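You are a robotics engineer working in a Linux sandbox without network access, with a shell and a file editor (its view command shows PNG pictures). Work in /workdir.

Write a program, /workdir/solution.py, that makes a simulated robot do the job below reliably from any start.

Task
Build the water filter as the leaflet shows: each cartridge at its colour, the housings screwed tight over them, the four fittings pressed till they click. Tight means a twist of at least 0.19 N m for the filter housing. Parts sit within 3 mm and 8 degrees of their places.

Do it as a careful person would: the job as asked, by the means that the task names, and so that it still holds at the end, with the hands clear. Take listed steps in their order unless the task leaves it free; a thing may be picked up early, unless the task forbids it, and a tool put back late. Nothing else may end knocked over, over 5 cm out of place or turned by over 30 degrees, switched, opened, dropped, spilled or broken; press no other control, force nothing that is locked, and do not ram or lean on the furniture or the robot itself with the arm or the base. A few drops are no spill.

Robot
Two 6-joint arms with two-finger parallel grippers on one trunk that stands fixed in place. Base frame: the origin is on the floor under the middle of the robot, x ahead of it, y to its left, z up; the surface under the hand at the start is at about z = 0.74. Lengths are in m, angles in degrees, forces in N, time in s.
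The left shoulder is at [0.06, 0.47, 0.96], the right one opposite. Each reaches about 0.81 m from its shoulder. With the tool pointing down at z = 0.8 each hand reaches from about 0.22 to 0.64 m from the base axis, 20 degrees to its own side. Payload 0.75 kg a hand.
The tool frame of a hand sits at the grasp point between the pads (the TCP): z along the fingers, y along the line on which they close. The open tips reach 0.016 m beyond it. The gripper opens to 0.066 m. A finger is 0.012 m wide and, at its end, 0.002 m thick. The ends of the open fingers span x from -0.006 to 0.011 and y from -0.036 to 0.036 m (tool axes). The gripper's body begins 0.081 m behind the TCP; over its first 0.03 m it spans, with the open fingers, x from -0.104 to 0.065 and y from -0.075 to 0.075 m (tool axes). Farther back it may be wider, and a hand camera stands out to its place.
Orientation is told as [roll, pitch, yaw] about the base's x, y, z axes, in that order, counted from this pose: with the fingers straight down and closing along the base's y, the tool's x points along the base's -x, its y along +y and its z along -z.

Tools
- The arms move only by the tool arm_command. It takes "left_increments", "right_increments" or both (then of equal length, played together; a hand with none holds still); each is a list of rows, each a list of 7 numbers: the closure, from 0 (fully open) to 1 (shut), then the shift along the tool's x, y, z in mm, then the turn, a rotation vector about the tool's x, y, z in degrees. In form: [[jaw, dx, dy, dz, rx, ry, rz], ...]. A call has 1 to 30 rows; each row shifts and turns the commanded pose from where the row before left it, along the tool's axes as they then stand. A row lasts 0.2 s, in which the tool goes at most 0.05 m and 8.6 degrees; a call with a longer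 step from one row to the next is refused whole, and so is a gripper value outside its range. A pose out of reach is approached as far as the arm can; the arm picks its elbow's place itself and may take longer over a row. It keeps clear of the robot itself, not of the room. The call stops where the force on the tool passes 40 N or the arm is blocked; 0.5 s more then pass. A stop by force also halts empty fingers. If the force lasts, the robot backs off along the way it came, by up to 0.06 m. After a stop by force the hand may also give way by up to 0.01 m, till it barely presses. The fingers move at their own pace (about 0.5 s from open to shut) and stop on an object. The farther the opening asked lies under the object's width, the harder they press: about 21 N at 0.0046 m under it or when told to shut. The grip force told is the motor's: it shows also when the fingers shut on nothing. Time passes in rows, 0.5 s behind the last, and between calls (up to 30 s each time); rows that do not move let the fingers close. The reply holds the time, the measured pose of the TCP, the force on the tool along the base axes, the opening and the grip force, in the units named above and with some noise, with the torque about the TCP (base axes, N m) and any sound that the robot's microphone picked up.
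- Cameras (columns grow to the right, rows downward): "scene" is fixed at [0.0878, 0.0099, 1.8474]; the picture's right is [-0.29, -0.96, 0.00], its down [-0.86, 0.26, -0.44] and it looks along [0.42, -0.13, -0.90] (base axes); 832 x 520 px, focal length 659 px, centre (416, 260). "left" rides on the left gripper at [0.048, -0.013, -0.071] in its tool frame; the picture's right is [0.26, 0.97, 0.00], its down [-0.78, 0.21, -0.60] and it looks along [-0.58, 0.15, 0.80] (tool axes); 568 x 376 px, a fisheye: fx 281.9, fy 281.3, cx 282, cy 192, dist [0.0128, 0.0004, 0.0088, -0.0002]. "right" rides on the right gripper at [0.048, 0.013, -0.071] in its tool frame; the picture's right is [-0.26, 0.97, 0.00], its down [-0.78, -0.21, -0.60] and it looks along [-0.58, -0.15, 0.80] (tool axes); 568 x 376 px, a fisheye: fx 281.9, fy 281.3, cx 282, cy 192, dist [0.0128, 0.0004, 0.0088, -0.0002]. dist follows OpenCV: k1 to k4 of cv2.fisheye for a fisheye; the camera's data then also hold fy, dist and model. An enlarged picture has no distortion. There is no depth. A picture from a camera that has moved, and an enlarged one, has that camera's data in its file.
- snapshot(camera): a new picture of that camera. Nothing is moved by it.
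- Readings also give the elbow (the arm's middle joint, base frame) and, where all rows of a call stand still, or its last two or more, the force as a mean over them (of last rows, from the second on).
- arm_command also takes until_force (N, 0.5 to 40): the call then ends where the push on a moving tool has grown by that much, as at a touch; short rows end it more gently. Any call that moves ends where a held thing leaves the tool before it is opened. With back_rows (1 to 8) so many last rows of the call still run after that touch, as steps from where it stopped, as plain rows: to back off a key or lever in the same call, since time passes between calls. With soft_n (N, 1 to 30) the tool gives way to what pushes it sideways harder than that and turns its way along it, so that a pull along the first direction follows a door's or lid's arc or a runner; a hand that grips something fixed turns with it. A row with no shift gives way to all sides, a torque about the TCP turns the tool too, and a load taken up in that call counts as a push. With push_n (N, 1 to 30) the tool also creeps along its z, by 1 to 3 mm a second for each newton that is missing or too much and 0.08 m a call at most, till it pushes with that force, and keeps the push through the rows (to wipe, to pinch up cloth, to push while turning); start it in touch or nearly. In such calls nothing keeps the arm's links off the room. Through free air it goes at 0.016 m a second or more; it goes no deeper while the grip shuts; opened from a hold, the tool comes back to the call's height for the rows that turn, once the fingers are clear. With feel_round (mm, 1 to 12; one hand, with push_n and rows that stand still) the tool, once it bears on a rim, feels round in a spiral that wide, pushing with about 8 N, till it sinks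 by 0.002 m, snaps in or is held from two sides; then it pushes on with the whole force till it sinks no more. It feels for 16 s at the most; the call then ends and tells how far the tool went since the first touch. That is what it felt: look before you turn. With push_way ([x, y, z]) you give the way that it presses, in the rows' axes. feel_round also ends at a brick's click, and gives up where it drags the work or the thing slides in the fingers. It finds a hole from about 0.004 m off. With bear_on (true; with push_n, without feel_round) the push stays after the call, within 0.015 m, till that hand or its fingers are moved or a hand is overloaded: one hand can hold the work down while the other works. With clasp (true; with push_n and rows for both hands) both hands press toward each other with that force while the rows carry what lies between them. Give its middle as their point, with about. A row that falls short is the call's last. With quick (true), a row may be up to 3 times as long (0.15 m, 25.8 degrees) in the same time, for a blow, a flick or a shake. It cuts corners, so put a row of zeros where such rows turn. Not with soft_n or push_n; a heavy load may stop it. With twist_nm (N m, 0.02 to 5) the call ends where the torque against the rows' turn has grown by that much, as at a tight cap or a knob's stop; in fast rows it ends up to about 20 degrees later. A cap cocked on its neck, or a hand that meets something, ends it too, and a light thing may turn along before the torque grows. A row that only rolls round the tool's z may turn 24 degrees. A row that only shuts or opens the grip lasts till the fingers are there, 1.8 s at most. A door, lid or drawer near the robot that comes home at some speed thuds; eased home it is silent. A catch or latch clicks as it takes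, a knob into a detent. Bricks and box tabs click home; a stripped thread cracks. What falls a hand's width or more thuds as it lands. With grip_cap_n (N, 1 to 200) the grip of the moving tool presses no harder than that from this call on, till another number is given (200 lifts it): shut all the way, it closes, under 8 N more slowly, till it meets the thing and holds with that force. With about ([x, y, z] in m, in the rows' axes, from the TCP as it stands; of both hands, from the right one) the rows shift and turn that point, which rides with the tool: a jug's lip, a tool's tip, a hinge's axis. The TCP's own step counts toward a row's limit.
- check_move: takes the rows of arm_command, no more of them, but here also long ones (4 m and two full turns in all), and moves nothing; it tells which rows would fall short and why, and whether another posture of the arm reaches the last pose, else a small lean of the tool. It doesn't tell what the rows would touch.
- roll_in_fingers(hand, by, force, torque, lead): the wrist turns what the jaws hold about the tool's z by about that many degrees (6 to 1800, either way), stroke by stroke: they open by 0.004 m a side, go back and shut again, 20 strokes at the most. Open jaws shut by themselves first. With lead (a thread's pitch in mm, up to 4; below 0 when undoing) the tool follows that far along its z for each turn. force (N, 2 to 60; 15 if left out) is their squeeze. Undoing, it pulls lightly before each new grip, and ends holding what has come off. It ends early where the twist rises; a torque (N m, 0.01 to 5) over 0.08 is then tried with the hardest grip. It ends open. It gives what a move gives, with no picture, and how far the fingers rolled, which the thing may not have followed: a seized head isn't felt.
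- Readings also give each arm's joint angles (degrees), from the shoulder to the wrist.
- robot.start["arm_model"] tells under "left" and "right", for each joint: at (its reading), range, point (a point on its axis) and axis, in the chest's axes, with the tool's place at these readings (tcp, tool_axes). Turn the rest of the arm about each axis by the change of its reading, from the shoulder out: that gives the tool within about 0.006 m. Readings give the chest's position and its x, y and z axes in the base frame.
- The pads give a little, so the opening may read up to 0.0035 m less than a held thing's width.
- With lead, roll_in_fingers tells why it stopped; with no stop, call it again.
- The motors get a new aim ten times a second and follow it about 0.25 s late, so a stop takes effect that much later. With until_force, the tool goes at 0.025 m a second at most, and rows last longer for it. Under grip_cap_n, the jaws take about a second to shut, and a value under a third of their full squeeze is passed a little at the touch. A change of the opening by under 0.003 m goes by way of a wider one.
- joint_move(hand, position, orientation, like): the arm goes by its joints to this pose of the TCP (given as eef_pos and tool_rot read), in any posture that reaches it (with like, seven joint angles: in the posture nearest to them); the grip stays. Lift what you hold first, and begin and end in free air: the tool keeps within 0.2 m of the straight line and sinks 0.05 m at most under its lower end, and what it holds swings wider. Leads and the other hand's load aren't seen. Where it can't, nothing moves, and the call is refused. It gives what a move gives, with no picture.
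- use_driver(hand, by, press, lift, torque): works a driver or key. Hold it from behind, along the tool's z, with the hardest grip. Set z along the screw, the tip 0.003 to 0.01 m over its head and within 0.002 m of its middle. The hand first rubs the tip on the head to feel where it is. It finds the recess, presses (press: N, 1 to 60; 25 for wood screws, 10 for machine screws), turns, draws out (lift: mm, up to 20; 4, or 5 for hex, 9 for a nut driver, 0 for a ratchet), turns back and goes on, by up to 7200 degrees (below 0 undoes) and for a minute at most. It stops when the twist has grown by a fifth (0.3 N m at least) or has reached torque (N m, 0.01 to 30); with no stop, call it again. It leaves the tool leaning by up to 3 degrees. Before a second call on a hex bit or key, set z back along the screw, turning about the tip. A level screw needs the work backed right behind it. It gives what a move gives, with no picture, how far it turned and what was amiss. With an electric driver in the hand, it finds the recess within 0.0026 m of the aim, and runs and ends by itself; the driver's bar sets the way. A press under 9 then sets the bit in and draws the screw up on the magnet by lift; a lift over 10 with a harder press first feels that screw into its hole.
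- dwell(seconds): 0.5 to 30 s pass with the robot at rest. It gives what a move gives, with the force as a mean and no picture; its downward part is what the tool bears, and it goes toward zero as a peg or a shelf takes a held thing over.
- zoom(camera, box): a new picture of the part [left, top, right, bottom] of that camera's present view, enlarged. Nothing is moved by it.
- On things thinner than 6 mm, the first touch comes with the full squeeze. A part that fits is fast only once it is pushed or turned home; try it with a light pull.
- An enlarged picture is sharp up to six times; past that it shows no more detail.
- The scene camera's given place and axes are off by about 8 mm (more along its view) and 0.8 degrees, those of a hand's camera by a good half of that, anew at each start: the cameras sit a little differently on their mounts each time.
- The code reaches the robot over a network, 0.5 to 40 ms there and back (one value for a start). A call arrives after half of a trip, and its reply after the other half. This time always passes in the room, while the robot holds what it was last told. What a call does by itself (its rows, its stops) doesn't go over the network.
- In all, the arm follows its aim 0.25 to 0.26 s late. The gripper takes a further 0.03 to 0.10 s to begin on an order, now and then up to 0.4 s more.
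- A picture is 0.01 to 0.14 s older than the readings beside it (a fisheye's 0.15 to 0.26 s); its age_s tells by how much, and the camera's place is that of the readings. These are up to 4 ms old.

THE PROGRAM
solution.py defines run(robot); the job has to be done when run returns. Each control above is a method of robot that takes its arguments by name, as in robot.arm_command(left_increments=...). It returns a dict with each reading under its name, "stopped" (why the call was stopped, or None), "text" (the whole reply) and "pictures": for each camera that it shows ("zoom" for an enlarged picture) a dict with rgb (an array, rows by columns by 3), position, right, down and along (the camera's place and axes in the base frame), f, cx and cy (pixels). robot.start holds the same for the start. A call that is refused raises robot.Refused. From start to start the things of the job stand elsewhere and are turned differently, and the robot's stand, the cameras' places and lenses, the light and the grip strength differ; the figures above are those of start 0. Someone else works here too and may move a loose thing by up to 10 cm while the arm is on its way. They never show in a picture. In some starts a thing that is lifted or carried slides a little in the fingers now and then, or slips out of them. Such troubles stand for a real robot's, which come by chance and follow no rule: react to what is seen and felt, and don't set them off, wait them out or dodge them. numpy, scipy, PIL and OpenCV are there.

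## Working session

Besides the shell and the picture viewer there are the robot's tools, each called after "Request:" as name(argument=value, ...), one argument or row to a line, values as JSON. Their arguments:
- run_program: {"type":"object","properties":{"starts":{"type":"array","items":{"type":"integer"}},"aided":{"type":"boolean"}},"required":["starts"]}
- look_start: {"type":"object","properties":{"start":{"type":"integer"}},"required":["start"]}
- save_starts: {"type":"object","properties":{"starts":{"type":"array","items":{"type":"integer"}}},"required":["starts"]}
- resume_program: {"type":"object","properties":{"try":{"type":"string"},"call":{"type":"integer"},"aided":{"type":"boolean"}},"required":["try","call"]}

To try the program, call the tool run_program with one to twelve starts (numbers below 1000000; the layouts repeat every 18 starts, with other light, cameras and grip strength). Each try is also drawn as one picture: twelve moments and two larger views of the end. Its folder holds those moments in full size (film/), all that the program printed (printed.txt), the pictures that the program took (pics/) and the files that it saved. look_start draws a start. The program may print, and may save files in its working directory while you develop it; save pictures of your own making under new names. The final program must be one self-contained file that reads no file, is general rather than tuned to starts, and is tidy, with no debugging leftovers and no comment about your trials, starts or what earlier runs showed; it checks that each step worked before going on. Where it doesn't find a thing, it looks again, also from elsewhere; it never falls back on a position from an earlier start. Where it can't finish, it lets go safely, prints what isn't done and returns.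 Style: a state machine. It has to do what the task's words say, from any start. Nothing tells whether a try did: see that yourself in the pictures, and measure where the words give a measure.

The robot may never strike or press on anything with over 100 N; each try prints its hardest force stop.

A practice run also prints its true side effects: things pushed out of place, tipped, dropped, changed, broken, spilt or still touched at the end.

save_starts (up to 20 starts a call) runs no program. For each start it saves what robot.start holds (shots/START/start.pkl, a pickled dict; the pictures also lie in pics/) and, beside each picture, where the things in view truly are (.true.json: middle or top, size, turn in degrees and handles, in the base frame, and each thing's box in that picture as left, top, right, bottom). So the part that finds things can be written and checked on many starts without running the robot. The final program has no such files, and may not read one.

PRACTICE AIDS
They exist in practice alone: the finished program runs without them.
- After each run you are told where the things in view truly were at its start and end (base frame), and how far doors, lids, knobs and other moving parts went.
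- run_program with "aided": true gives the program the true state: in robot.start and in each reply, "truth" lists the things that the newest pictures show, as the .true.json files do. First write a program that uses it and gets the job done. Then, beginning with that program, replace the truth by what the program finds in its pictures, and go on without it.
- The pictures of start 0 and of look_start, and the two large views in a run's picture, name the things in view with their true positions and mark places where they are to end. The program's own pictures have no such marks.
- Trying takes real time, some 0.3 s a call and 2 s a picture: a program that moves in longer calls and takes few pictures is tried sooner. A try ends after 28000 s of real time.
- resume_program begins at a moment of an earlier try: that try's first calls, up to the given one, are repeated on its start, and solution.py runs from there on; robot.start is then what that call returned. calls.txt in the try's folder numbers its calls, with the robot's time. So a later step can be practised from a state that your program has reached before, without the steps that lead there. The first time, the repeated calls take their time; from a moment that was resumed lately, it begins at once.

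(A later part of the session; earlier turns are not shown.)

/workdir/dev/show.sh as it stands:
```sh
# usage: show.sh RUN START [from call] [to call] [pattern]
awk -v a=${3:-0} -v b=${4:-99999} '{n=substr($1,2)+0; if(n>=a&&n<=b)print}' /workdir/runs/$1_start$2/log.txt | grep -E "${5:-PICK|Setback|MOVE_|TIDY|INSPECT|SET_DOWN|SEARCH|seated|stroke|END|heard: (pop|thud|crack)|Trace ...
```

View /workdir/runs/025_start99/film.png

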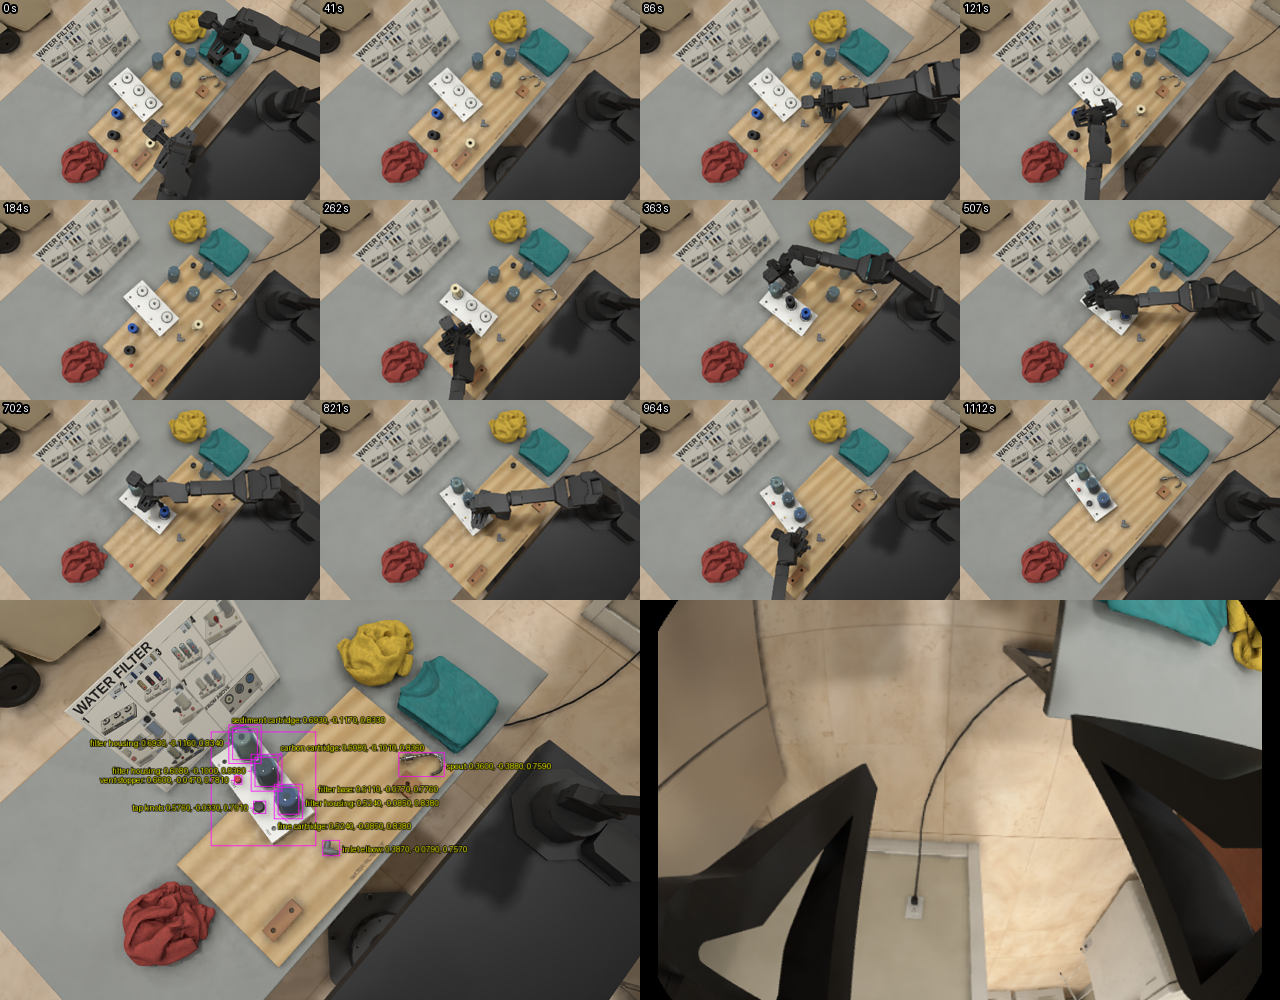

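```bash
cd /workdir; W=110 sh dev/show.sh 025 99 90 520 "turn |stroke|survey" | cut -c1-90; ls runs/025_start99/ck* | sed 's/.*ck//;s/.pkl//' | sort -n | tr '\n' ' '
```

```text
[90 t175] survey boa(367,-115,748;0) bas(492,-84,781;1) lea(867,-110,872;2) car(481,43,795
[107 t208] survey boa(366,-115,748;0) bas(494,-72,781;1) lea(866,-110,872;2) car(480,42,79
[212 t356] stroke right 38 105
[219 t372] turn 0+105 False yaw -175.8
[226 t389] turn 105+105 False yaw -176.3
[233 t406] turn 210+105 False yaw -176.5
[240 t422] turn 315+105 False yaw -176.4
[247 t439] turn 420+105 False yaw -176.7
[254 t456] turn 525+105 False yaw -176.7
[260 t472] turn 630+105 False yaw -176.8
[267 t490] turn 735+105 False yaw -176.9
[276 t509] turn 840+105 False yaw -176.9
[288 t527] turn 945+65 False yaw -176.9
[296 t537] turn 1010+40 False yaw -176.9
[307 t554] turn 1050+52 True yaw -177.4
[311 t558] turn 1101+5 True yaw -178.2
[316 t564] turn 1106+10 True yaw -178.5
[345 t598] stroke right 14 170
[352 t614] turn 0+170 False yaw -178.9
[358 t631] turn 170+170 False yaw -178.8
[365 t649] turn 340+170 False yaw -178.7
[372 t667] turn 510+170 False yaw -178.5
[379 t685] turn 680+170 False yaw -178.3
[392 t706] turn 850+145 False yaw -178.0
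[396 t711] turn 995+25 False yaw -178.0
[409 t730] turn 1020+65 False yaw -177.8
[419 t740] turn 1085+49 True yaw -177.9
[426 t747] turn 1134+10 True yaw 178.1
[430 t752] turn 1140+5 True yaw 171.7
[459 t787] stroke right 0 320
[469 t805] turn 0+320 False yaw 172.7
[477 t817] turn 320+320 False yaw 172.6
[487 t831] turn 640+320 False yaw 171.9
[508 t850] turn 960+145 True yaw 170.6
[514 t855] turn 1104+5 True yaw 170.5
0 21 32 42 45 49 50 83 90 91 102 107 108 109 118 127 131 132 145 154 158 159 172 181 185 186 194 207 211 212 318 319 328 340 344 345 432 433 442 454 458 459 516 517 527 543 547 548 562 565 569 571 582 591 595 601 605 609 613 617 619 623 627 631 635 639 643 647 651 655 656 680 
```

```bash
cd /workdir; cat src/h_plan.py
```

```text
# ------------------------------------------------------------------------------------ grasps

PINCH = np.array([3.5, 0, 13]) * MM         # the point between the fingertips that takes a part
HOVER = 0.045
GRAZE = 2.5 * MM                            # so much a grasp may be missed by where the fingertips meet the table
AZIMUTHS = np.arange(24) * 15 * DEG
LEANS = np.array([0, *(side * lean for lean in (12, 24, 34, 43, 51, 58, 65, 77, 90, 103, 115, 124, 133, 142) for side in (1, -1))]) * DEG


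@dataclass
class Grip:
    """Where the fingers pinch a part, in millimetres; with no closing line, anyhow across its axis."""
    centre: tuple
    width: float
    cost: float = 0.0
    closing: tuple = None
    azimuths: tuple = tuple(AZIMUTHS)


@dataclass
class Seat:
    """Where a part goes on the base, and how far it travels into that place; in millimetres."""
    place: tuple
    height: float
    depth: float
    turn: float = 0.0

    @property
    def pose(self):
        return frame(rot_z(self.turn), np.array([*self.place, self.height]) * MM)


ALONG_NOZZLE = tuple((half + angle) * DEG for half in (0, 180) for angle in (-15, -7, 0, 7, 15))
PAST_NOZZLE = tuple((half + side * angle) * DEG for half in (0, 180) for side in (1, -1) for angle in (25, 31, 36, 41))
CARTRIDGE_GRIPS = [Grip((0, 0, 72), 38.8), Grip((0, 0, 50), 38.8, 0.4)]
GRIPS = {SEDIMENT: CARTRIDGE_GRIPS, CARBON: CARTRIDGE_GRIPS, FINE: CARTRIDGE_GRIPS,
         HOUSING: [Grip((0, 0, 88), 54), Grip((0, 0, 62), 54, 0.3), Grip((0, 0, 36), 54, 0.9)],
         STOPPER: [Grip((0, 0, 22.5), 16.4)],
         KNOB: [Grip((0, 0, 12), 26.3), Grip((0, 0, 9.5), 19, 1.0, (0, 0, 1))],
         ELBOW: [Grip((0, 0, 30), 18, 0.0, None, ALONG_NOZZLE), Grip((0, 0, 34.5), 18, 0.5, None, PAST_NOZZLE), Grip((0, 0, 20.5), 18, 0.8),
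                 Grip((8, 0, 30), 34, 0.1, (1, 0, 0)), Grip((0, 0, 19.5), 38.9, 0.6, (0, 0, 1))],
         SPOUT: [Grip((0, 0, 23), 24.9), Grip((0, 0, 48), 9, 1.0), Grip((0, 0, 70), 9, 1.4),
                 Grip((7.6, 0, 98.2), 9, 1.6, (-1, 0, 1)), Grip((26, 0, 105.8), 9, 1.8, (0, 0, 1))]}
CARTRIDGE_SEATS = {kind: Seat(place, 9.7, 16) for kind, place in zip((SEDIMENT, CARBON, FINE), BOSSES)}
HOUSING_SEATS = [Seat(place, 7, 94) for place in BOSSES]
FITTING_SEATS = {STOPPER: Seat(VENT, -12.4, 12.4), KNOB: Seat(TAP, 1.5, 12.5),
                 ELBOW: Seat(INLET, -13, 13, np.pi), SPOUT: Seat(OUTLET, -12.4, 12.4, -np.pi / 2)}


def leaned(azimuth, lean):
    """Tool axes with the fingers leaning from straight down toward this azimuth."""
    return rot_z(azimuth) @ rot_y(-lean) @ TOOL_DOWN


def raised(pose, height):
    return shift(UP * height) @ pose


def opening_for(width):
    return min(width + 0.014, OPEN)


def place_points(poses, points):
    return points @ np.swapaxes(poses[..., :3, :3], -1, -2) + poses[..., None, :3, 3]


class Grasps:
    """The ways to hold one kind of part, as tool poses in the part's frame.

    Grasps of one family hold the part alike: on a round part they differ only in azimuth.
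    """

    def __init__(self, kind):
        rows = []
        for number, grip in enumerate(GRIPS[kind]):
            centres, radii, room = gripper_balls(grip.width * MM + 1 * MM)
            radii, pads = radii + (room - 2 * MM) * (room > 4.5 * MM), pad_points(grip.width * MM)
            if grip.closing is None:
                turns = [(k, leaned(azimuth, lean)) for k, lean in enumerate(LEANS) for azimuth in grip.azimuths]
            else:
                turns = [(side, turn_onto(np.eye(3)[1], way * np.array(grip.closing)) @ leaned(0, lean))
                         for side, way in enumerate((1, -1)) for lean in np.arange(45) * 8 * DEG]
            for k, axes in turns:
                pose = frame(axes, np.array(grip.centre) * MM - axes @ PINCH)
                if np.all(kind.shape.distance(apply(pose, centres)) > radii - 0.3 * MM):
                    askew = max(-kind.shape.distance(apply(pose, pads)).min() / MM - 0.2, 0)        # a pad meets it off the pinch
                    rows.append((pose, grip.width * MM, number * len(LEANS) + k if kind.round else len(rows), grip.cost + askew))
        self.kind = kind
        self.poses, self.widths, self.families, self.costs = (np.array(column) for column in zip(*rows))
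        self.ways_in = {}

    def way_in(self, up):
        """Which grasps the open fingers reach from above, when this direction of the part is up."""
        key = tuple(np.round(up, 2))
        if key not in self.ways_in:
            free = (self.poses[:, :3, 2] @ up < -0.33) & (np.abs(self.poses[:, :3, 1] @ up) < 0.4)
            for width in np.unique(self.widths):
                centres, radii, _ = gripper_balls(opening_for(width))
                for lift in (0, 0.012, 0.026, HOVER):
                    some = free & (self.widths == width)
                    points = place_points(self.poses[some], centres) + up * lift
                    free[some] = np.all(self.kind.shape.distance(points) > radii + 1.5 * MM, 1)
            self.ways_in[key] = free
        return self.ways_in[key]

    def by_family(self, costs):
        least = np.full((*costs.shape[:-1], self.families.max() + 1), np.inf)
        np.minimum.at(least.T, self.families, costs.T)
        return least


# ---------------------------------------------------------------------------------- planning

@dataclass
class Stop:
    """A place to put a part."""
    support: Thing          # what the part is put on or in; None for the table or the board's top
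    local: np.ndarray       # the part's pose there, in the frame of that support
    depth: float            # how far it travels into its place
    slant: np.ndarray = None        # how it may be out of line on its way in, in its own frame

    @property
    def pose(self):
        pose = self.local if self.support is None else self.support.pose @ self.local
        return pose if self.slant is None else pose @ self.slant


@dataclass
class Leg:
    """One pick and place."""
    cost: float
    arm: Arm
    thing: Thing
    grasp: np.ndarray       # the tool's pose in the part's frame
    width: float
    stop: Stop
    origin: Stop            # where the part was taken from
    failures: int = 0


@dataclass
class Stroke:
    """An arc through which one hand can turn a housing."""
    arm: Arm
    place: tuple
    lean: float
    first: float            # azimuths in the frame of the base; the hand turns from first down to last
    last: float
    at: float               # where it is now


class Planner:
    def __init__(self, world):
        self.world = world
        self.grasps = {kind: Grasps(kind) for kind in GRIPS}
        self.barred = []        # arms and tool poses at which a pick failed
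        self.uneven = []        # places where a part met something before it was down

    # -- clearance

    def clearance(self, centres, radii, obstacles):
        """For each set of balls, the least gap to the table and to the obstacles, up to 3 cm."""
        gaps = np.minimum(centres[..., 2] - TABLE - radii, 0.03)
        radii = np.broadcast_to(radii, gaps.shape)
        low = centres - (radii + 0.03)[..., None]
        high = centres + (radii + 0.03)[..., None]
        for shape, pose in obstacles:
            points = apply(pose, shape.points)
            near = low[..., 2] < points[:, 2].max(initial=0)
            near[near] = np.all((low[near] < points.max(0, initial=-9)) & (high[near] > points.min(0, initial=9)), -1)
            gaps[near] = np.minimum(gaps[near], shape.distance(apply(inverse(pose), centres[near])) - radii[near])
        return gaps.min(-1)

    def obstacles(self, *left_out):
        world = self.world
        things = [(thing.shape, thing.pose) for thing in world.known(*left_out)]
        return things + [(TRUNK, np.eye(4)), (world.clothes if world.board.known else UNSEEN, np.eye(4))]

    @staticmethod
    def assembled(base_pose, kind):
        """The base at this pose as it is built when such a part's turn comes, as obstacles."""
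        seats = [(HOUSING, seat) for seat in HOUSING_SEATS] + list(FITTING_SEATS.items())
        count = 3 + list(FITTING_SEATS).index(kind) if kind in FITTING_SEATS else 3 * (kind is HOUSING)
        return [(BASE.shape, base_pose)] + [(earlier.shape, base_pose @ seat.pose) for earlier, seat in seats[:count]]

    def strain(self, arm, tools, lifts):
        """The cost of the arm's postures at these tool poses and straight above them."""
        costs = np.zeros(len(tools))
        for lift in lifts:
            live = np.isfinite(costs)
            angles = joint_angles(arm.shoulder, raised(tools[live], lift)) - arm.errors[:6]
            margin = joint_margin(angles)
            cost = np.maximum(1 - margin / (14 * DEG), 0) ** 2 + 0.1 * np.abs(angles[:, 3]) + 0.04 * np.abs(angles[:, 5])
            cost += 2 * np.maximum((STRAIGHT - angles[:, 2]) / (STRAIGHT - JOINT_LOW[2]), 0) ** 2
            costs[live] = np.maximum(costs[live], np.where(margin > 0, cost, np.inf))
        return costs

    def tool_costs(self, arm, tools, width, obstacles, lift, lenient=False):
        """The cost of taking or leaving a part at each tool pose; infinite where it can't be done."""
        costs = self.strain(arm, tools, (lift, 0.0)) + 0.5 * (0.9 + tools[:, 2, 2]).clip(0)
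        centres, radii, room = gripper_balls(opening_for(width))
        radii = radii + room - lenient * np.maximum(room / 2, 2 * MM)
        some = np.nonzero(np.isfinite(costs))[0]
        for chunk in np.array_split(some, len(some) // 4000 + 1):
            points = place_points(tools[chunk], centres)
            clear = self.clearance(points, radii, obstacles) > 0
            spare = self.clearance(points[clear, 12:], radii[12:], obstacles)
            costs[chunk[clear]] += 1.2 * np.maximum(1 - spare / 0.012, 0) ** 2
            costs[chunk[~clear]] = np.inf
        return costs

    def grasp_costs(self, arm, kind, poses, obstacles, lift, lenient):
        """The cost of each grasp on a part at each of the poses."""
        grasps = self.grasps[kind]
        costs = np.full((len(poses), len(grasps.poses)), np.inf)
        open_ways = np.array([grasps.way_in(pose[2, :3]) for pose in poses])
        for width in np.unique(grasps.widths):
            at, which = np.nonzero(open_ways & (grasps.widths == width))
            costs[at, which] = self.tool_costs(arm, poses[at] @ grasps.poses[which], width, obstacles, lift, lenient)
        return costs + grasps.costs + 6 * (poses[:, 2, :3] @ grasps.poses[:, :3, 1].T) ** 2

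    # -- pick and place

    def free_spots(self, thing, obstacles):
        """A few level places with room to put the thing down: near each arm, and between them."""
        world = self.world
        x, y = np.meshgrid(np.arange(-0.29, 0.3, 0.02), np.arange(-0.15, 0.27, 0.02))
        spots = apply(world.board.pose, np.column_stack([x.ravel(), y.ravel(), 0 * x.ravel()]))
        rings = np.vstack([circle(UP, 12)[0] * share for share in (0.2, 0.6, 1)])
        levels = world.level(spots[:, None] + rings * (thing.radius + 0.008))
        spots[:, 2] = levels[:, 0] + 0.01
        room = np.min([shape.distance(apply(inverse(pose), spots)) for shape, pose in obstacles if shape is not BOARD.shape], 0)
        good = (np.ptp(levels, axis=1) == 0) & (room > thing.radius + 0.015)
        for place in self.uneven:
            good &= norm((spots - place)[:, :2]) > 0.05
        spots, room = spots[good], np.minimum(room[good] - thing.radius, 0.06) + 0.5 * np.minimum(spots[good, 0] - 0.32, 0)
        reaches = [norm((spots - arm.shoulder)[:, :2]) for arm in world.arms]
        chosen = [Fitter.distinct(spots[np.argsort(weight * np.maximum(reach - 0.42, 0) - room)], np.eye(3), 0.07, count)
                  for reach, weight, count in ((np.maximum(*reaches), 1.0, 3), (np.minimum(*reaches), 0.3, 8))]
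        return Fitter.distinct(np.vstack(chosen), np.eye(3), 0.03, 10) - UP * 0.01

    def level_stops(self, thing, obstacles):
        """Places for laying or standing the thing on the board or the table."""
        kind, spots, stops = thing.kind, self.free_spots(thing, obstacles), []
        for rest, odds in kind.rests:
            upright = rest[2, 2] > 0.99
            if odds > -0.1 and (upright or not kind.round or thing.pose[2, 2] < 0.7):
                for spot in spots:
                    for yaw in [0.0] if upright else AZIMUTHS[::2]:
                        pose = frame(rot_z(yaw) @ rest, spot) @ shift(-thing.pivot)
                        stops.append(Stop(None, raised(pose, spot[2] - apply(pose, thing.shape.points)[:, 2].min()), 0.0))
        return self.with_room(thing, stops, obstacles)

    def hole_stops(self, thing, obstacles):
        """Places for standing the thing in a hole of the board's blocks."""
        if thing.kind not in (STOPPER, ELBOW, SPOUT):
            return []
        depth = FITTING_SEATS[thing.kind].depth * MM
        stops = [Stop(self.world.board, frame(rot_z(yaw), hole - UP * depth), depth)
                 for hole in np.array(HOLDERS) * MM for yaw in ([0.0] if thing.kind.round else AZIMUTHS[::2])]
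        return self.with_room(thing, stops, obstacles)

    def with_room(self, thing, stops, obstacles):
        others = [entry for entry in obstacles if entry[0] is not BOARD.shape]
        points = place_points(np.array([stop.pose for stop in stops]).reshape(-1, 4, 4), thing.shape.points)
        gaps = self.clearance(np.maximum(points, (-9, -9, TABLE + 0.01)), 0.0, others)
        return [stop for stop, gap in zip(stops, gaps) if gap > 0.008]

    def costs_at(self, kind, poses, obstacles, lift=HOVER, lenient=False):
        """The cost of each grasp for each arm, on a part at each of the poses."""
        return np.array([self.grasp_costs(arm, kind, np.array(poses), obstacles, lift, lenient) for arm in self.world.arms])

    def stop_costs(self, kind, stops, obstacles, lenient):
        costs = self.costs_at(kind, [stop.pose for stop in stops], obstacles)
        if lenient:
            costs = np.minimum(costs, self.costs_at(kind, [raised(stop.pose, GRAZE) for stop in stops], obstacles, 0.025, True) + 3)
        return costs

    def seat_costs(self, kind, seat, obstacles):
        return self.costs_at(kind, [self.world.base.pose @ seat.pose], obstacles, seat.depth * MM + 0.025)

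    def start_costs(self, thing, obstacles):
        """The cost of each grasp on the part where it is; those like ones that failed there cost more."""
        grasps = self.grasps[thing.kind]
        costs = self.stop_costs(thing.kind, [Stop(None, thing.pose, 0.0)], obstacles, True)[:, 0]
        for arm, tool in self.barred:
            if norm(tool[:3, 3] - thing.middle) < thing.radius + 0.02:
                alike = np.sum(grasps.poses[:, :3, :3] * (thing.pose[:3, :3].T @ tool[:3, :3]), (1, 2)) > 2.85
                costs[self.world.arms.index(arm), alike] += 1.5
        return costs

    def costs_onward(self, kind, stops, at_stops, at_seat):
        """The least cost of bringing a part from each of the stops to its seat, by way of others if need be."""
        grasps = self.grasps[kind]
        between, last = grasps.by_family(at_stops), grasps.by_family(at_seat)
        fees = np.array([2.0 + (stop.support is None) * ((stop.local[2, 2] < 0.99) * kind.round + 2 * (kind is STOPPER)) for stop in stops])
        onward = last
        for _ in range(3):
            costs = (between + onward).min((0, 2)) + fees
            onward = np.minimum(last, (between + costs[:, None]).min(1, keepdims=True))
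        return costs

    def cheapest_leg(self, thing, starts, stops, at_stops, onward):
        """The leg to one of the stops that costs least, with what is to follow from there; or None."""
        grasps = self.grasps[thing.kind]
        totals = grasps.by_family(starts)[:, None] + grasps.by_family(at_stops) + np.array(onward)[:, None]
        if not np.isfinite(totals.min()):
            return None
        arm, number, family = np.unravel_index(totals.argmin(), totals.shape)
        pick, put = (np.where(grasps.families == family, costs, np.inf).argmin() for costs in (starts[arm], at_stops[arm, number]))
        stop = stops[number]
        stop.local = stop.local @ grasps.poses[put] @ inverse(grasps.poses[pick])
        return Leg(totals.min(), self.world.arms[arm], thing, grasps.poses[pick], grasps.widths[pick], stop, Stop(None, thing.pose, 0.0))

    def next_leg(self, thing, seat):
        """The first leg of the cheapest way to bring the thing to its seat, or None."""
        obstacles, goal = self.obstacles(thing), Stop(self.world.base, seat.pose, seat.depth * MM)
        starts, at_seat = self.start_costs(thing, obstacles), self.seat_costs(thing.kind, seat, obstacles)
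        legs = [self.cheapest_leg(thing, starts, [goal], at_seat, [0.0])]
        if starts.min() < np.inf and at_seat.min() < np.inf and (legs[0] is None or legs[0].cost > 2.5):
            stops = self.level_stops(thing, obstacles) + self.hole_stops(thing, obstacles)
            if stops:
                at_stops = self.stop_costs(thing.kind, stops, obstacles, starts.min() > 3)
                legs.append(self.cheapest_leg(thing, starts, stops, at_stops, self.costs_onward(thing.kind, stops, at_stops, at_seat)))
        return min(filter(None, legs), key=lambda leg: leg.cost, default=None)

    def in_its_turn(self, thing):
        """The obstacles that there will be when this part's turn comes."""
        return self.obstacles(thing) + self.assembled(self.world.base.pose, thing.kind)[1:] * (thing.kind in FITTING_SEATS)

    def is_crowded(self, thing, move):
        """Whether a loose part will be hard to take once the board has moved and the housings stand."""
        with self.world.supposing(move):
            if self.world.base.distance(thing.points).min() > 0.12 and thing.points[:, 0].min() > 0.3:
                return False
            later = self.start_costs(thing, self.in_its_turn(thing)).min()
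        return later > 2.5 and later >= self.start_costs(thing, self.obstacles(thing)).min() + 1

    def leg_aside(self, thing, seat, keep_out, move):
        """A leg that puts the thing clear of these shapes, where it is well placed once the board has moved."""
        world, kind = self.world, thing.kind
        starts = self.start_costs(thing, self.obstacles(thing))
        with world.supposing(move):
            later = self.in_its_turn(thing)
            stops = self.level_stops(thing, later + [(shape, shift(move)) for shape in keep_out]) + self.hole_stops(thing, later)
            if move.any():
                stops = [stop for stop in stops if world.level(stop.pose[None, :3, 3])[0] > TABLE]
            if not stops:
                return None
            at_seat = self.seat_costs(kind, seat, self.assembled(world.base.pose, kind)[:None if kind in FITTING_SEATS else 1])
            onward = self.costs_onward(kind, stops, self.stop_costs(kind, stops, later, True), np.minimum(at_seat, 30))
        if move.any():      # beside a hand there is room for a low part in the long block, and no more
            onward[[stop.support is not None and (stop.local[0, 3] > 0 or kind is SPOUT) for stop in stops]] = np.inf
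        stops = [stop if stop.support else Stop(None, shift(-move) @ stop.local, 0.0) for stop in stops]
        return self.cheapest_leg(thing, starts, stops, self.stop_costs(kind, stops, self.obstacles(thing), True), onward)

    def fit_stop(self, leg, stops, fees=(0.0,)):
        """The best of the stops for the part as it now sits in the hand, or None."""
        thing = leg.thing
        spins = [(0.3 * (k > 0), frame(rot_z(k * 7.5 * DEG))) for k in range(48 if thing.kind.round else 1)]
        slants = [(0.4 * abs(angle), frame(rot(thing.local[1, :3] * angle * DEG))) for angle in (0, 2.5, -2.5, 5, -5)]
        options = [(fee + turning + leaning, Stop(stop.support, stop.local @ spin, stop.depth, slant))
                   for stop, fee in zip(stops, fees) for turning, spin in spins
                   for leaning, slant in (slants if stop.depth and thing.kind in FITTING_SEATS else slants[:1])]
        costs, stops = zip(*options)
        tools = raised(np.array([stop.pose for stop in stops]) @ inverse(thing.local), GRAZE)
        costs += self.tool_costs(leg.arm, tools, leg.width, self.obstacles(thing), max(stop.depth for stop in stops) + 0.015, True)
        return stops[costs.argmin()] if np.isfinite(costs.min()) else None

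    def other_stop(self, leg, seat, holes):
        """The best place for a held part that can't go where it was meant to, or None."""
        thing, kind, obstacles = leg.thing, leg.thing.kind, self.obstacles(leg.thing)
        stops = self.level_stops(thing, obstacles) + (self.hole_stops(thing, obstacles) if holes else [])
        onward = []
        if stops:
            onward = self.costs_onward(kind, stops, self.stop_costs(kind, stops, obstacles, True), self.seat_costs(kind, seat, obstacles))
        return self.fit_stop(leg, stops + [leg.origin], np.append(np.minimum(onward, 20), 20))

    # -- screwing

    @staticmethod
    def screw_grasp(place, lean, azimuth):
        """The tool's pose on a housing, in the frame of the base."""
        axes = leaned(azimuth, lean)
        return frame(axes, np.array([*place, 93]) * MM - axes @ (PINCH * (lean != 0, 1, 1)))

    def best_stroke(self, base_pose, place, obstacles):
        """The widest arc, leaning the hand no more than pays."""
        centres, radii, room = gripper_balls(OPEN)
        step, best, merit = 5 * DEG, None, 0.0
        azimuths = np.arange(-72, 73) * step
        for lean in np.array([0, 14, 22, 30, 38, 46, 54, 62]) * DEG:
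            tools = base_pose @ np.array([self.screw_grasp(place, lean, azimuth) for azimuth in azimuths[:72]])
            clear = self.clearance(place_points(tools, centres), radii + room, obstacles) > 0
            for arm in self.world.arms:
                angles = joint_angles(arm.shoulder, tools) - arm.errors[:6]
                good = clear & (joint_margin(angles) > 3 * DEG) & np.isfinite(self.strain(arm, tools, (0.035,)))
                length = 0
                for k in range(len(azimuths)):
                    smooth = np.abs(angles[k % 72] - angles[(k - 1) % 72]).max() < 3 * step
                    length = (length + 1 if smooth else 1) if good[k % 72] else 0
                    if (length - 1) * step * (1 - 0.25 * lean) > merit:
                        best = Stroke(arm, place, lean, azimuths[k], azimuths[k - length + 1], azimuths[k])
                        merit = (length - 1) * step * (1 - 0.25 * lean)
        return best

    # -- ways through the air

    def arm_clearance(self, arm, postures, obstacles):
        """The tool's places, and the least gap round the forearm, the hand and what it holds."""
        centres, radii, _ = gripper_balls(arm.gap)
        if arm.held is not None:
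            centres = np.vstack([centres, apply(arm.held.local, arm.held.shape.points[::2])])
        links = [chain(arm.shoulder, angles) for angles in postures]
        tools = np.array([tool for tool, _, _ in links])
        forearms = np.array([np.linspace(places[2], places[3], 6) for _, _, places in links])
        radii = np.concatenate([[0.045] * 6, radii, np.zeros(len(centres) - len(radii))])
        return tools[:, :3, 3], self.clearance(np.concatenate([forearms, place_points(tools, centres)], 1), radii, obstacles)

    def waypoints(self, arm, angles):
        """Postures above and behind this one."""
        tool = chain(arm.shoulder, angles)[0]
        back = -rot_z(angles[0])[:, 0]
        steps = [UP * rise + back * inward for rise, inward in ((0.04, 0), (0.09, 0), (0.16, 0), (0.04, 0.04), (0.09, 0.07), (0.17, 0.14))]
        steps += [-tool[:3, 2] * length for length in (0.04, 0.08)]
        postures = [joint_angles(arm.shoulder, shift(step) @ tool) for step in steps]
        postures.append(np.array([angles[0], -12 * DEG, 82 * DEG, 0, 85 * DEG, angles[5] / 2]))
        return [posture for posture in postures if joint_margin(posture) > 0]

    def route(self, arm, goal):
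        """Postures that lead to the goal clear of everything, or None."""
        others = [(other.shape(), np.eye(4)) for other in self.world.arms if other is not arm]
        obstacles = self.obstacles(arm.held) + others
        nodes = np.array([arm.angles, goal, *self.waypoints(arm, arm.angles), *self.waypoints(arm, goal)])
        ends, end_gaps = self.arm_clearance(arm, nodes[:2], obstacles)
        for margin, ramp in ((0.028, 0.3), (0.012, 0.1), (0.005, 0.0), (0.0, -0.1)):
            lengths = norm((nodes[:, None] - nodes) * (2, 2, 1.5, 1, 1, 0.7)) + 0.25
            checked = set()
            while True:
                total, before = dijkstra(lengths, indices=0, return_predecessors=True)
                if not np.isfinite(total[1]):
                    break
                path = [1]
                while path[0] != 0:
                    path.insert(0, before[path[0]])
                for a, b in zip(path, path[1:]):
                    if (a, b) not in checked:
                        postures = np.linspace(nodes[a], nodes[b], int(lengths[a, b] / 0.06) + 2)
                        places, gaps = self.arm_clearance(arm, postures, obstacles)
                        needed = (end_gaps + ramp * norm(places[:, None] - ends)).min(1).clip(max=margin) - 2 * MM
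                        if np.any(gaps < needed):
                            lengths[a, b] = np.inf
                            break
                        checked.add((a, b))
                else:
                    return list(nodes[path[1:]])
        return None

    def viewpoint(self, arm, target, distance, earlier=()):
        """A posture from which the hand camera sees the target, unlike the earlier ones; or None."""
        lens = arm.camera.local
        sight = unit(lens[:3, 2] - 0.35 * lens[:3, 1])      # past the fingertips
        axes = [leaned(azimuth, lean * DEG) for azimuth in AZIMUTHS[::2] for lean in (-35, -18, 0, 18, 35, 50, 65)]
        tools = np.array([frame(turn, target - turn @ (lens[:3, 3] + sight * distance * far)) for turn in axes for far in (1, 1.3, 1.7)])
        postures = joint_angles(arm.shoulder, tools)
        eyes = place_points(tools, lens[None, :3, 3])[:, 0]
        rays = unit(target - eyes)
        costs = 0.25 * norm(postures - arm.angles) + 2 * norm(eyes - target) / distance + 2.5 * rays[:, 2]
        for posture in earlier:
            costs += 3 * np.exp(-norm(postures - posture) ** 2 / 0.8)
        for thing in self.world.known(arm.held):
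            if thing.distance(target[None])[0] > 2 * MM:
                back = inverse(thing.pose)
                costs += 3 * thing.shape.hides(apply(back, target), apply(back, eyes), 0.005)
        good = np.nonzero((joint_margin(postures) > 4 * DEG) & (rays[:, 2] < -0.35))[0]
        obstacles = self.obstacles(arm.held)
        for k in good[np.argsort(costs[good])]:
            if self.arm_clearance(arm, postures[k:k + 1], obstacles)[1][0] > 0.028 and tools[k, 2, 3] > TABLE + 0.14:
                return postures[k]
        return None
```

```bash
cd /workdir; cat src/h_slide.py; cat src/d_parts.py
```

```text
# --------------------------------------------------------------- moving the board and the base

@dataclass
class Hold:
    """One hand's grip on a block of the board or a post of the base."""
    arm: Arm
    grasp: np.ndarray       # the tool's pose in the frame of what it holds
    width: float


@dataclass
class Slide:
    """The hands take the board by its blocks, or the base by a post, and slide it with all that is on it."""
    thing: Thing
    motion: np.ndarray
    holds: list
    blockers: list          # parts that must be out of the way first
    cost: float

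    @property
    def move(self):
        """How far the board goes."""
        return self.motion[:3, 3] * (self.thing.kind is BOARD)


class Mover:
    """Plans slides that bring the work within reach.  The base is too heavy to carry, but it rides on the board."""

    LONG_BLOCK = [((x, -105.3, 8), 37.5, azimuth) for x in (-274, -255, -235, -216, -197) for azimuth in (0, 180)]
    SQUARE_BLOCK = [((205.2, -105.5, 8), 51, azimuth) for azimuth in (0, 90, 180, 270)]
    NEAREST = 0.255         # the blocks stay this far ahead, for the hands to clear the trunk

    def __init__(self, world, planner):
        self.world, self.planner = world, planner
        self.hardships = {}

    def hardship(self, motion):
        """How hard the job is with the base moved so, a little reach to spare, and the turn that screwing may give it."""
        base, planner = shift((0.012, 0, 0)) @ motion @ self.world.base.pose, self.planner
        key = tuple(base[:2, [0, 3]].round(2).ravel())
        if key not in self.hardships:
            built = planner.assembled(base, HOUSING) + [(TRUNK, np.eye(4))]
            strokes = [planner.best_stroke(base, place, built[:k + 1] + built[k + 2:]) for k, place in enumerate(BOSSES)]
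            costs = [np.inf if stroke is None else (stroke.lean > 0) * (130 * DEG / (stroke.first - stroke.last)) ** 2 for stroke in strokes]
            for pose in (base, base @ frame(rot_z(-6 * DEG))) if any(costs) else (base, base):
                costs += [planner.costs_at(kind, [pose @ seat.pose], planner.assembled(pose, kind) + built[-1:], 0.04).min()
                          for kind, seat in FITTING_SEATS.items()]
            self.hardships[key] = np.minimum(costs, [30] * 3 + [15] * 8).sum()
        return self.hardships[key]

    def best_hold(self, arm, thing, grips, motion, parts, fees):
        """The hold that costs least, with that cost and the parts that are in its way."""
        world, planner, best = self.world, self.planner, (np.inf, None, [])
        for place, width, azimuth in grips:
            axes = np.array([leaned(azimuth * DEG, lean * DEG) for lean in (0, -15, 15, -30, 30, -45, 45)])
            grasps = np.array([frame(turn, np.array(place) * MM - turn @ PINCH) for turn in axes])
            tools = thing.pose @ grasps
            costs = np.minimum(*(planner.tool_costs(arm, tools, width * MM, planner.obstacles(*parts), HOVER, lenient) + 3 * lenient
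                                 for lenient in (False, True)))
            costs += planner.tool_costs(arm, motion @ tools, width * MM, planner.obstacles(world.board, world.base, *parts), HOVER, True)
            centres, radii, room = gripper_balls(opening_for(width * MM))
            ways = [raised(tools, 0.02), tools] + [motion @ tools] * (thing is world.base)
            points = np.concatenate([place_points(poses, centres) for poses in ways], 1)
            met = np.array([np.min(part.distance(points) - np.tile(radii + room, len(ways)), 1) < 3 * MM for part in parts])
            met = met.reshape(-1, len(axes))
            costs += fees @ met
            k = costs.argmin()
            if costs[k] < best[0]:
                best = costs[k], Hold(arm, grasps[k], width * MM), [part for part, hit in zip(parts, met[:, k]) if hit]
        return best

    def arrange(self, thing, motion, hands, is_swept, fixed):
        """A slide of the thing by these arms and grips, or None.  The fixed parts can't be put aside."""
        parts = [part for part in self.world.parts if part.known and part.parent is None]
        fees = np.array([1000.0 if part in fixed else 1.0 for part in parts])
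        costs, holds, met = zip(*(self.best_hold(arm, thing, grips, motion, parts, fees) for arm, grips in hands))
        slide = Slide(thing, motion, list(holds), sum(met, []), 2 + sum(costs))
        for part, fee in zip(parts, fees):
            if part not in slide.blockers and (is_swept(part) or (part not in fixed and self.planner.is_crowded(part, slide.move))):
                slide.blockers.append(part)
                slide.cost += fee
        return slide if slide.cost < 1000 else None

    def shift_board(self, move, fixed):
        """A slide of the board by so much, or None."""
        board = self.world.board

        def is_swept(part):
            local = apply(inverse(board.pose), part.points)
            ahead = local[:, 1] * np.sign(move @ board.pose[:3, 1])
            return np.any((np.abs(local[:, 0]) < 0.33) & (ahead > 0.168) & (ahead < 0.18 + norm(move)) & (local[:, 2] < 0))
        return self.arrange(board, shift(move), zip(self.world.arms, (self.SQUARE_BLOCK, self.LONG_BLOCK)), is_swept, fixed)

    def turn_base(self, post, motion, fixed):
        """A slide of the base, drawn by the post on this boss, or None.  No foot can climb the board's edge."""
        world, base = self.world, self.world.base

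        def is_swept(thing):
            return BASE.shape.distance(apply(inverse(motion @ base.pose), thing.points)).min() < 6 * MM
        feet = apply(base.pose, np.array([(x, y, 0) for x in (-118, 118) for y in (-50, 50)]) * MM)
        before, after = (np.abs(apply(inverse(world.board.pose), points)[:, 1]) - 0.17 for points in (feet, apply(motion, feet)))
        if np.any((before > 0) & (after < np.minimum(before - 0.005, 0.005))) or is_swept(world.board):
            return None
        if world.leaflet.known and world.leaflet.distance(apply(motion, base.points)).min() < 0.01:
            return None
        grips = [((*post, 16), 12.6, azimuth) for azimuth in range(0, 360, 30)]
        slides = [self.arrange(base, motion, [(arm, grips)], is_swept, fixed) for arm in world.arms]
        return min(filter(None, slides), key=lambda slide: slide.cost, default=None)

    def most_useful(self, options):
        """Of these motions of the base, each with a fee and a way to plan its slide, the slide that pays best; or None."""
        least, best = self.hardship(np.eye(4)), None
        for motion, fee, plan in options:
            if least > fee + 2.5 and self.hardship(motion) + fee + 2 < least:
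                slide = plan()
                if slide is not None and slide.cost + fee + self.hardship(motion) < least:
                    least, best = slide.cost + fee + self.hardship(motion), slide
        return best

    def nearer(self, fixed):
        """A slide of the board toward the robot, if one pays."""
        board = self.world.board.pose
        most = min(apply(board, np.array(HOLDERS) * MM)[:, 0].min() - self.NEAREST, 0.11)
        lengths = [length for length in (0.03, 0.06, 0.085) if length < most - 0.01] + [most] * int(most > 0.02)
        moves = [-unit(board[:3, 1] * (1, 1, 0)) * length for length in lengths]
        return self.most_useful([(shift(move), 5 * norm(move), partial(self.shift_board, move, fixed)) for move in moves])

    def handier(self, home, fixed):
        """A turn of the base about one of its ends, if one pays; it stays near its home on the board."""
        base, options = self.world.base.pose, []
        for post in BOSSES[::2]:
            for angle in np.array([10, -10, 18, -18]) * DEG:
                motion = moved(np.eye(4), np.eye(6)[5] * angle, apply(base, (-post[0] * MM, 0, 0)))
                if np.all(np.array(gap_between(self.world.board.pose @ home, motion @ base)) < (0.033, 21 * DEG)):
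                    options.append((motion, 3 + abs(angle), partial(self.turn_base, post, motion, fixed)))
        return self.most_useful(options)

    @staticmethod
    def spaces(slide):
        """The room that a slide needs for the hands, and for a base that is turned, as shapes."""
        thing, shapes = slide.thing, []
        turned = [np.eye(4)] + [slide.motion] * (thing.kind is BASE)
        for hold in slide.holds:
            centres, radii, _ = gripper_balls(opening_for(hold.width))
            balls = apply(thing.pose @ hold.grasp, centres)[:, None] + radii[:, None, None] * np.vstack([np.eye(3), -np.eye(3)])
            shapes.append(Shape().hull(np.vstack([apply(motion, balls.reshape(-1, 3)) for motion in turned]) / MM))
        return shapes + [Shape().hull(apply(motion, thing.points) / MM) for motion in turned[1:]]


# ------------------------------------------------------------------------------------- parts

TABLE = 0.74
BOARD_THICKNESS = 9 * MM
BOSSES = [(-86, 24), (0, 24), (86, 24)]
INLET, VENT, TAP, OUTLET = (-104, -38), (-43, -38), (43, -38), (104, -38)
BASE_HEIGHT = 33.4 * MM
HOLDERS = [(-265.4, -105.6, 16.5), (-205.4, -105.6, 16.5), (205.1, -105.7, 17)]
STEM = [(0, 3.7), (1.5, 4.9), (12.4, 4.9)]


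def base_shape():
    """The origin is the middle of the top; x runs from IN to OUT and y toward the housings."""
    shape = Shape().box((-130, -62, -26.5), (130, 62, 0), tone=1)
    shape.line([(130, -62, -26.5), (-130, -62, -26.5), (-130, 62, -26.5), (130, 62, -26.5), (130, -62, -26.5)])
    for place in BOSSES:
        shape.lathe([(0, 26.7), (1.7, 26.7)], (*place, 0), tone=-1)
        shape.lathe([(0, 23.5), (9.7, 23.5)], (*place, 0))
        shape.lathe([(9.7, 6.3), (21.3, 6.3), (25.7, 3.7)], (*place, 0), tone=-1)
    for place in (INLET, VENT, OUTLET):
        shape.ring((*place, 0), 5.4, tone=-1)
    return shape.lathe([(0, 3.9), (12, 3.9), (14, 2.5)], (*TAP, 0), tone=-1)


def board_shape():
    """The origin is the middle of the top; the blocks with the holes are on its -y side."""
    shape = Shape().box((-317, -170, -9), (317, 170, 0), tone=0)
    shape.line([(317, -170, -9), (-317, -170, -9), (-317, 170, -9), (317, 170, -9), (317, -170, -9)])
    shape.box((-284.4, -124, 0), (-186.4, -86.5, 16.5), tone=0).box((179.7, -131, 0), (230.7, -80, 17), tone=0)
    for place in HOLDERS:
        shape.ring(place, 5.6, tone=-1)
    return shape


def leaflet_shape():
    """The origin is the middle of the front edge on the table; the sheet leans back toward y."""
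    face = [(-210, 0, 1), (210, 0, 1), (210, 141, 264), (-210, 141, 264)]
    return Shape().hull(face + [(-210, 190, 0), (210, 190, 0)]).line(face + face[:1])


def cartridge_shape():
    return Shape().lathe([(0, 19.4), (91.2, 19.4)], creases=(0, 1)).ring((0, 0, 91.2), 8.75).ring((0, 0, 0), 8.75)


def housing_shape():
    shape = Shape().lathe([(0, 27.6), (16, 27.6)], creases=(0, 1))
    shape.lathe([(8, 27), (101, 27), (106.8, 24.4), (110.6, 17.5)], clear=True)
    return shape.lathe([(8, 23.9), (100.8, 23.9), (105.7, 20.6)])


def stopper_shape():
    return Shape().lathe(STEM + [(15.8, 8.2), (26.4, 8.2), (28.8, 7.2)], creases=(5,))


def knob_shape():
    return Shape().lathe([(0, 12), (1, 13.15), (16.8, 13.15), (19, 11.5)])


def elbow_shape():
    shape = Shape().lathe([(0, 3.8), (1.5, 5), (13.2, 5), (13.2, 9), (37, 9), (38.9, 7.4)])
    return shape.lathe([(0, 7.5), (21.8, 7.5), (21.8, 5.8), (25, 5.8)], (0, 0, 30.1), (1, 0, 0), creases=(2,))


def spout_shape():
    shape = Shape().lathe(STEM + [(12.4, 12.45), (29.7, 12.45), (35, 5.3), (35, 4.5), (79.8, 4.5)])
    arc = [(26 - 26 * np.cos(a), 0, 79.8 + 26 * np.sin(a)) for a in np.arange(9) * np.pi / 8]
    joints = np.array(arc + [(52, 0, 71)])
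    for a, b in zip(joints, joints[1:]):
        shape.lathe([(0, 4.5), (norm(b - a), 4.5)], a, b - a)
    del shape.rings[-19:-1]
    return shape


def finger_section(z):
    """Least and greatest x, inner and outer y of a shut finger at this z, in millimetres."""
    back = 16 - z
    return -1 - 0.36 * back, 9 + 0.196 * back, 0.1 * back, 1.7 + 0.441 * back


def finger_edges(gap):
    """The edges of the fingers that a hand camera sees clearly, in the tool frame."""
    (x0, x1, y0, y1), (u0, u1, v0, v1) = finger_section(16), finger_section(-34)
    chains = [[(u0, v0, -34), (x0, y0, 16), (x1, y0, 16)], [(x1, y1, 16), (u1, v1, -34)],
              [(-8.9, v0, -34), (2.7, 1.75, -1.8), (9, v0, -34)]]
    shape = Shape()
    for side in (1, -1):
        for chain in chains:
            shape.line((np.array(chain) + (0, gap / MM / 2, 0)) * (1, side, 1))
    return shape


def finger_bodies(gap):
    shape = Shape()
    corners = [(x, y, z) for z in (16, -55) for x in finger_section(z)[:2] for y in finger_section(z)[2:]]
    for side in (1, -1):
        shape.hull((np.array(corners) + (0, gap / MM / 2, 0)) * (1, side, 1))
    return shape


def pad_points(gap):
    """Points on the inner faces of the fingers, in the tool frame."""
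    sections = [(z, *finger_section(z)) for z in range(16, -21, -4)]
    return np.array([(x, side * (gap / MM / 2 + y), z) for z, x0, x1, y, _ in sections for x in np.linspace(x0, x1, 4) for side in (1, -1)]) * MM


def gripper_balls(gap):
    """Centres and radii of balls that fill the hand, in the tool frame, and the room each needs."""
    balls = []
    for z in (15, 9, 1, -9, -21, -35, -50, -68):
        x0, x1, y0, y1 = finger_section(max(z, -55))
        radius = (y1 - y0) / 2
        balls += [(x, side * (gap / MM / 2 + y0 + radius), z, radius, min(1 + (15 - z) / 12, 4))
                  for x in np.linspace(x0 + 0.7 * radius, x1 - 0.7 * radius, 3) for side in (1, -1)]
    balls += [(x, y, -93, 15, 5) for x in (8, -24) for y in (-62, -31, 0, 31, 62)]
    balls += [(x, side * y, z, r, 5) for x, y, z, r in ((52, 12, -79, 17), (-98, 8, -106, 21), (-78, 8, -116, 21)) for side in (1, -1)]
    balls += [(-6, side * 14, -89, 15, 5) for side in (1, -1)]
    balls += [(32, 0, -92, 16, 5), (-52, 0, -115, 20, 5), (-10, 0, -127, 42, 5), (0, 0, -165, 38, 8), (0, 0, -205, 42, 8)]
    balls = np.array(balls) * MM
    return balls[:, :3], balls[:, 3], balls[:, 4]
```

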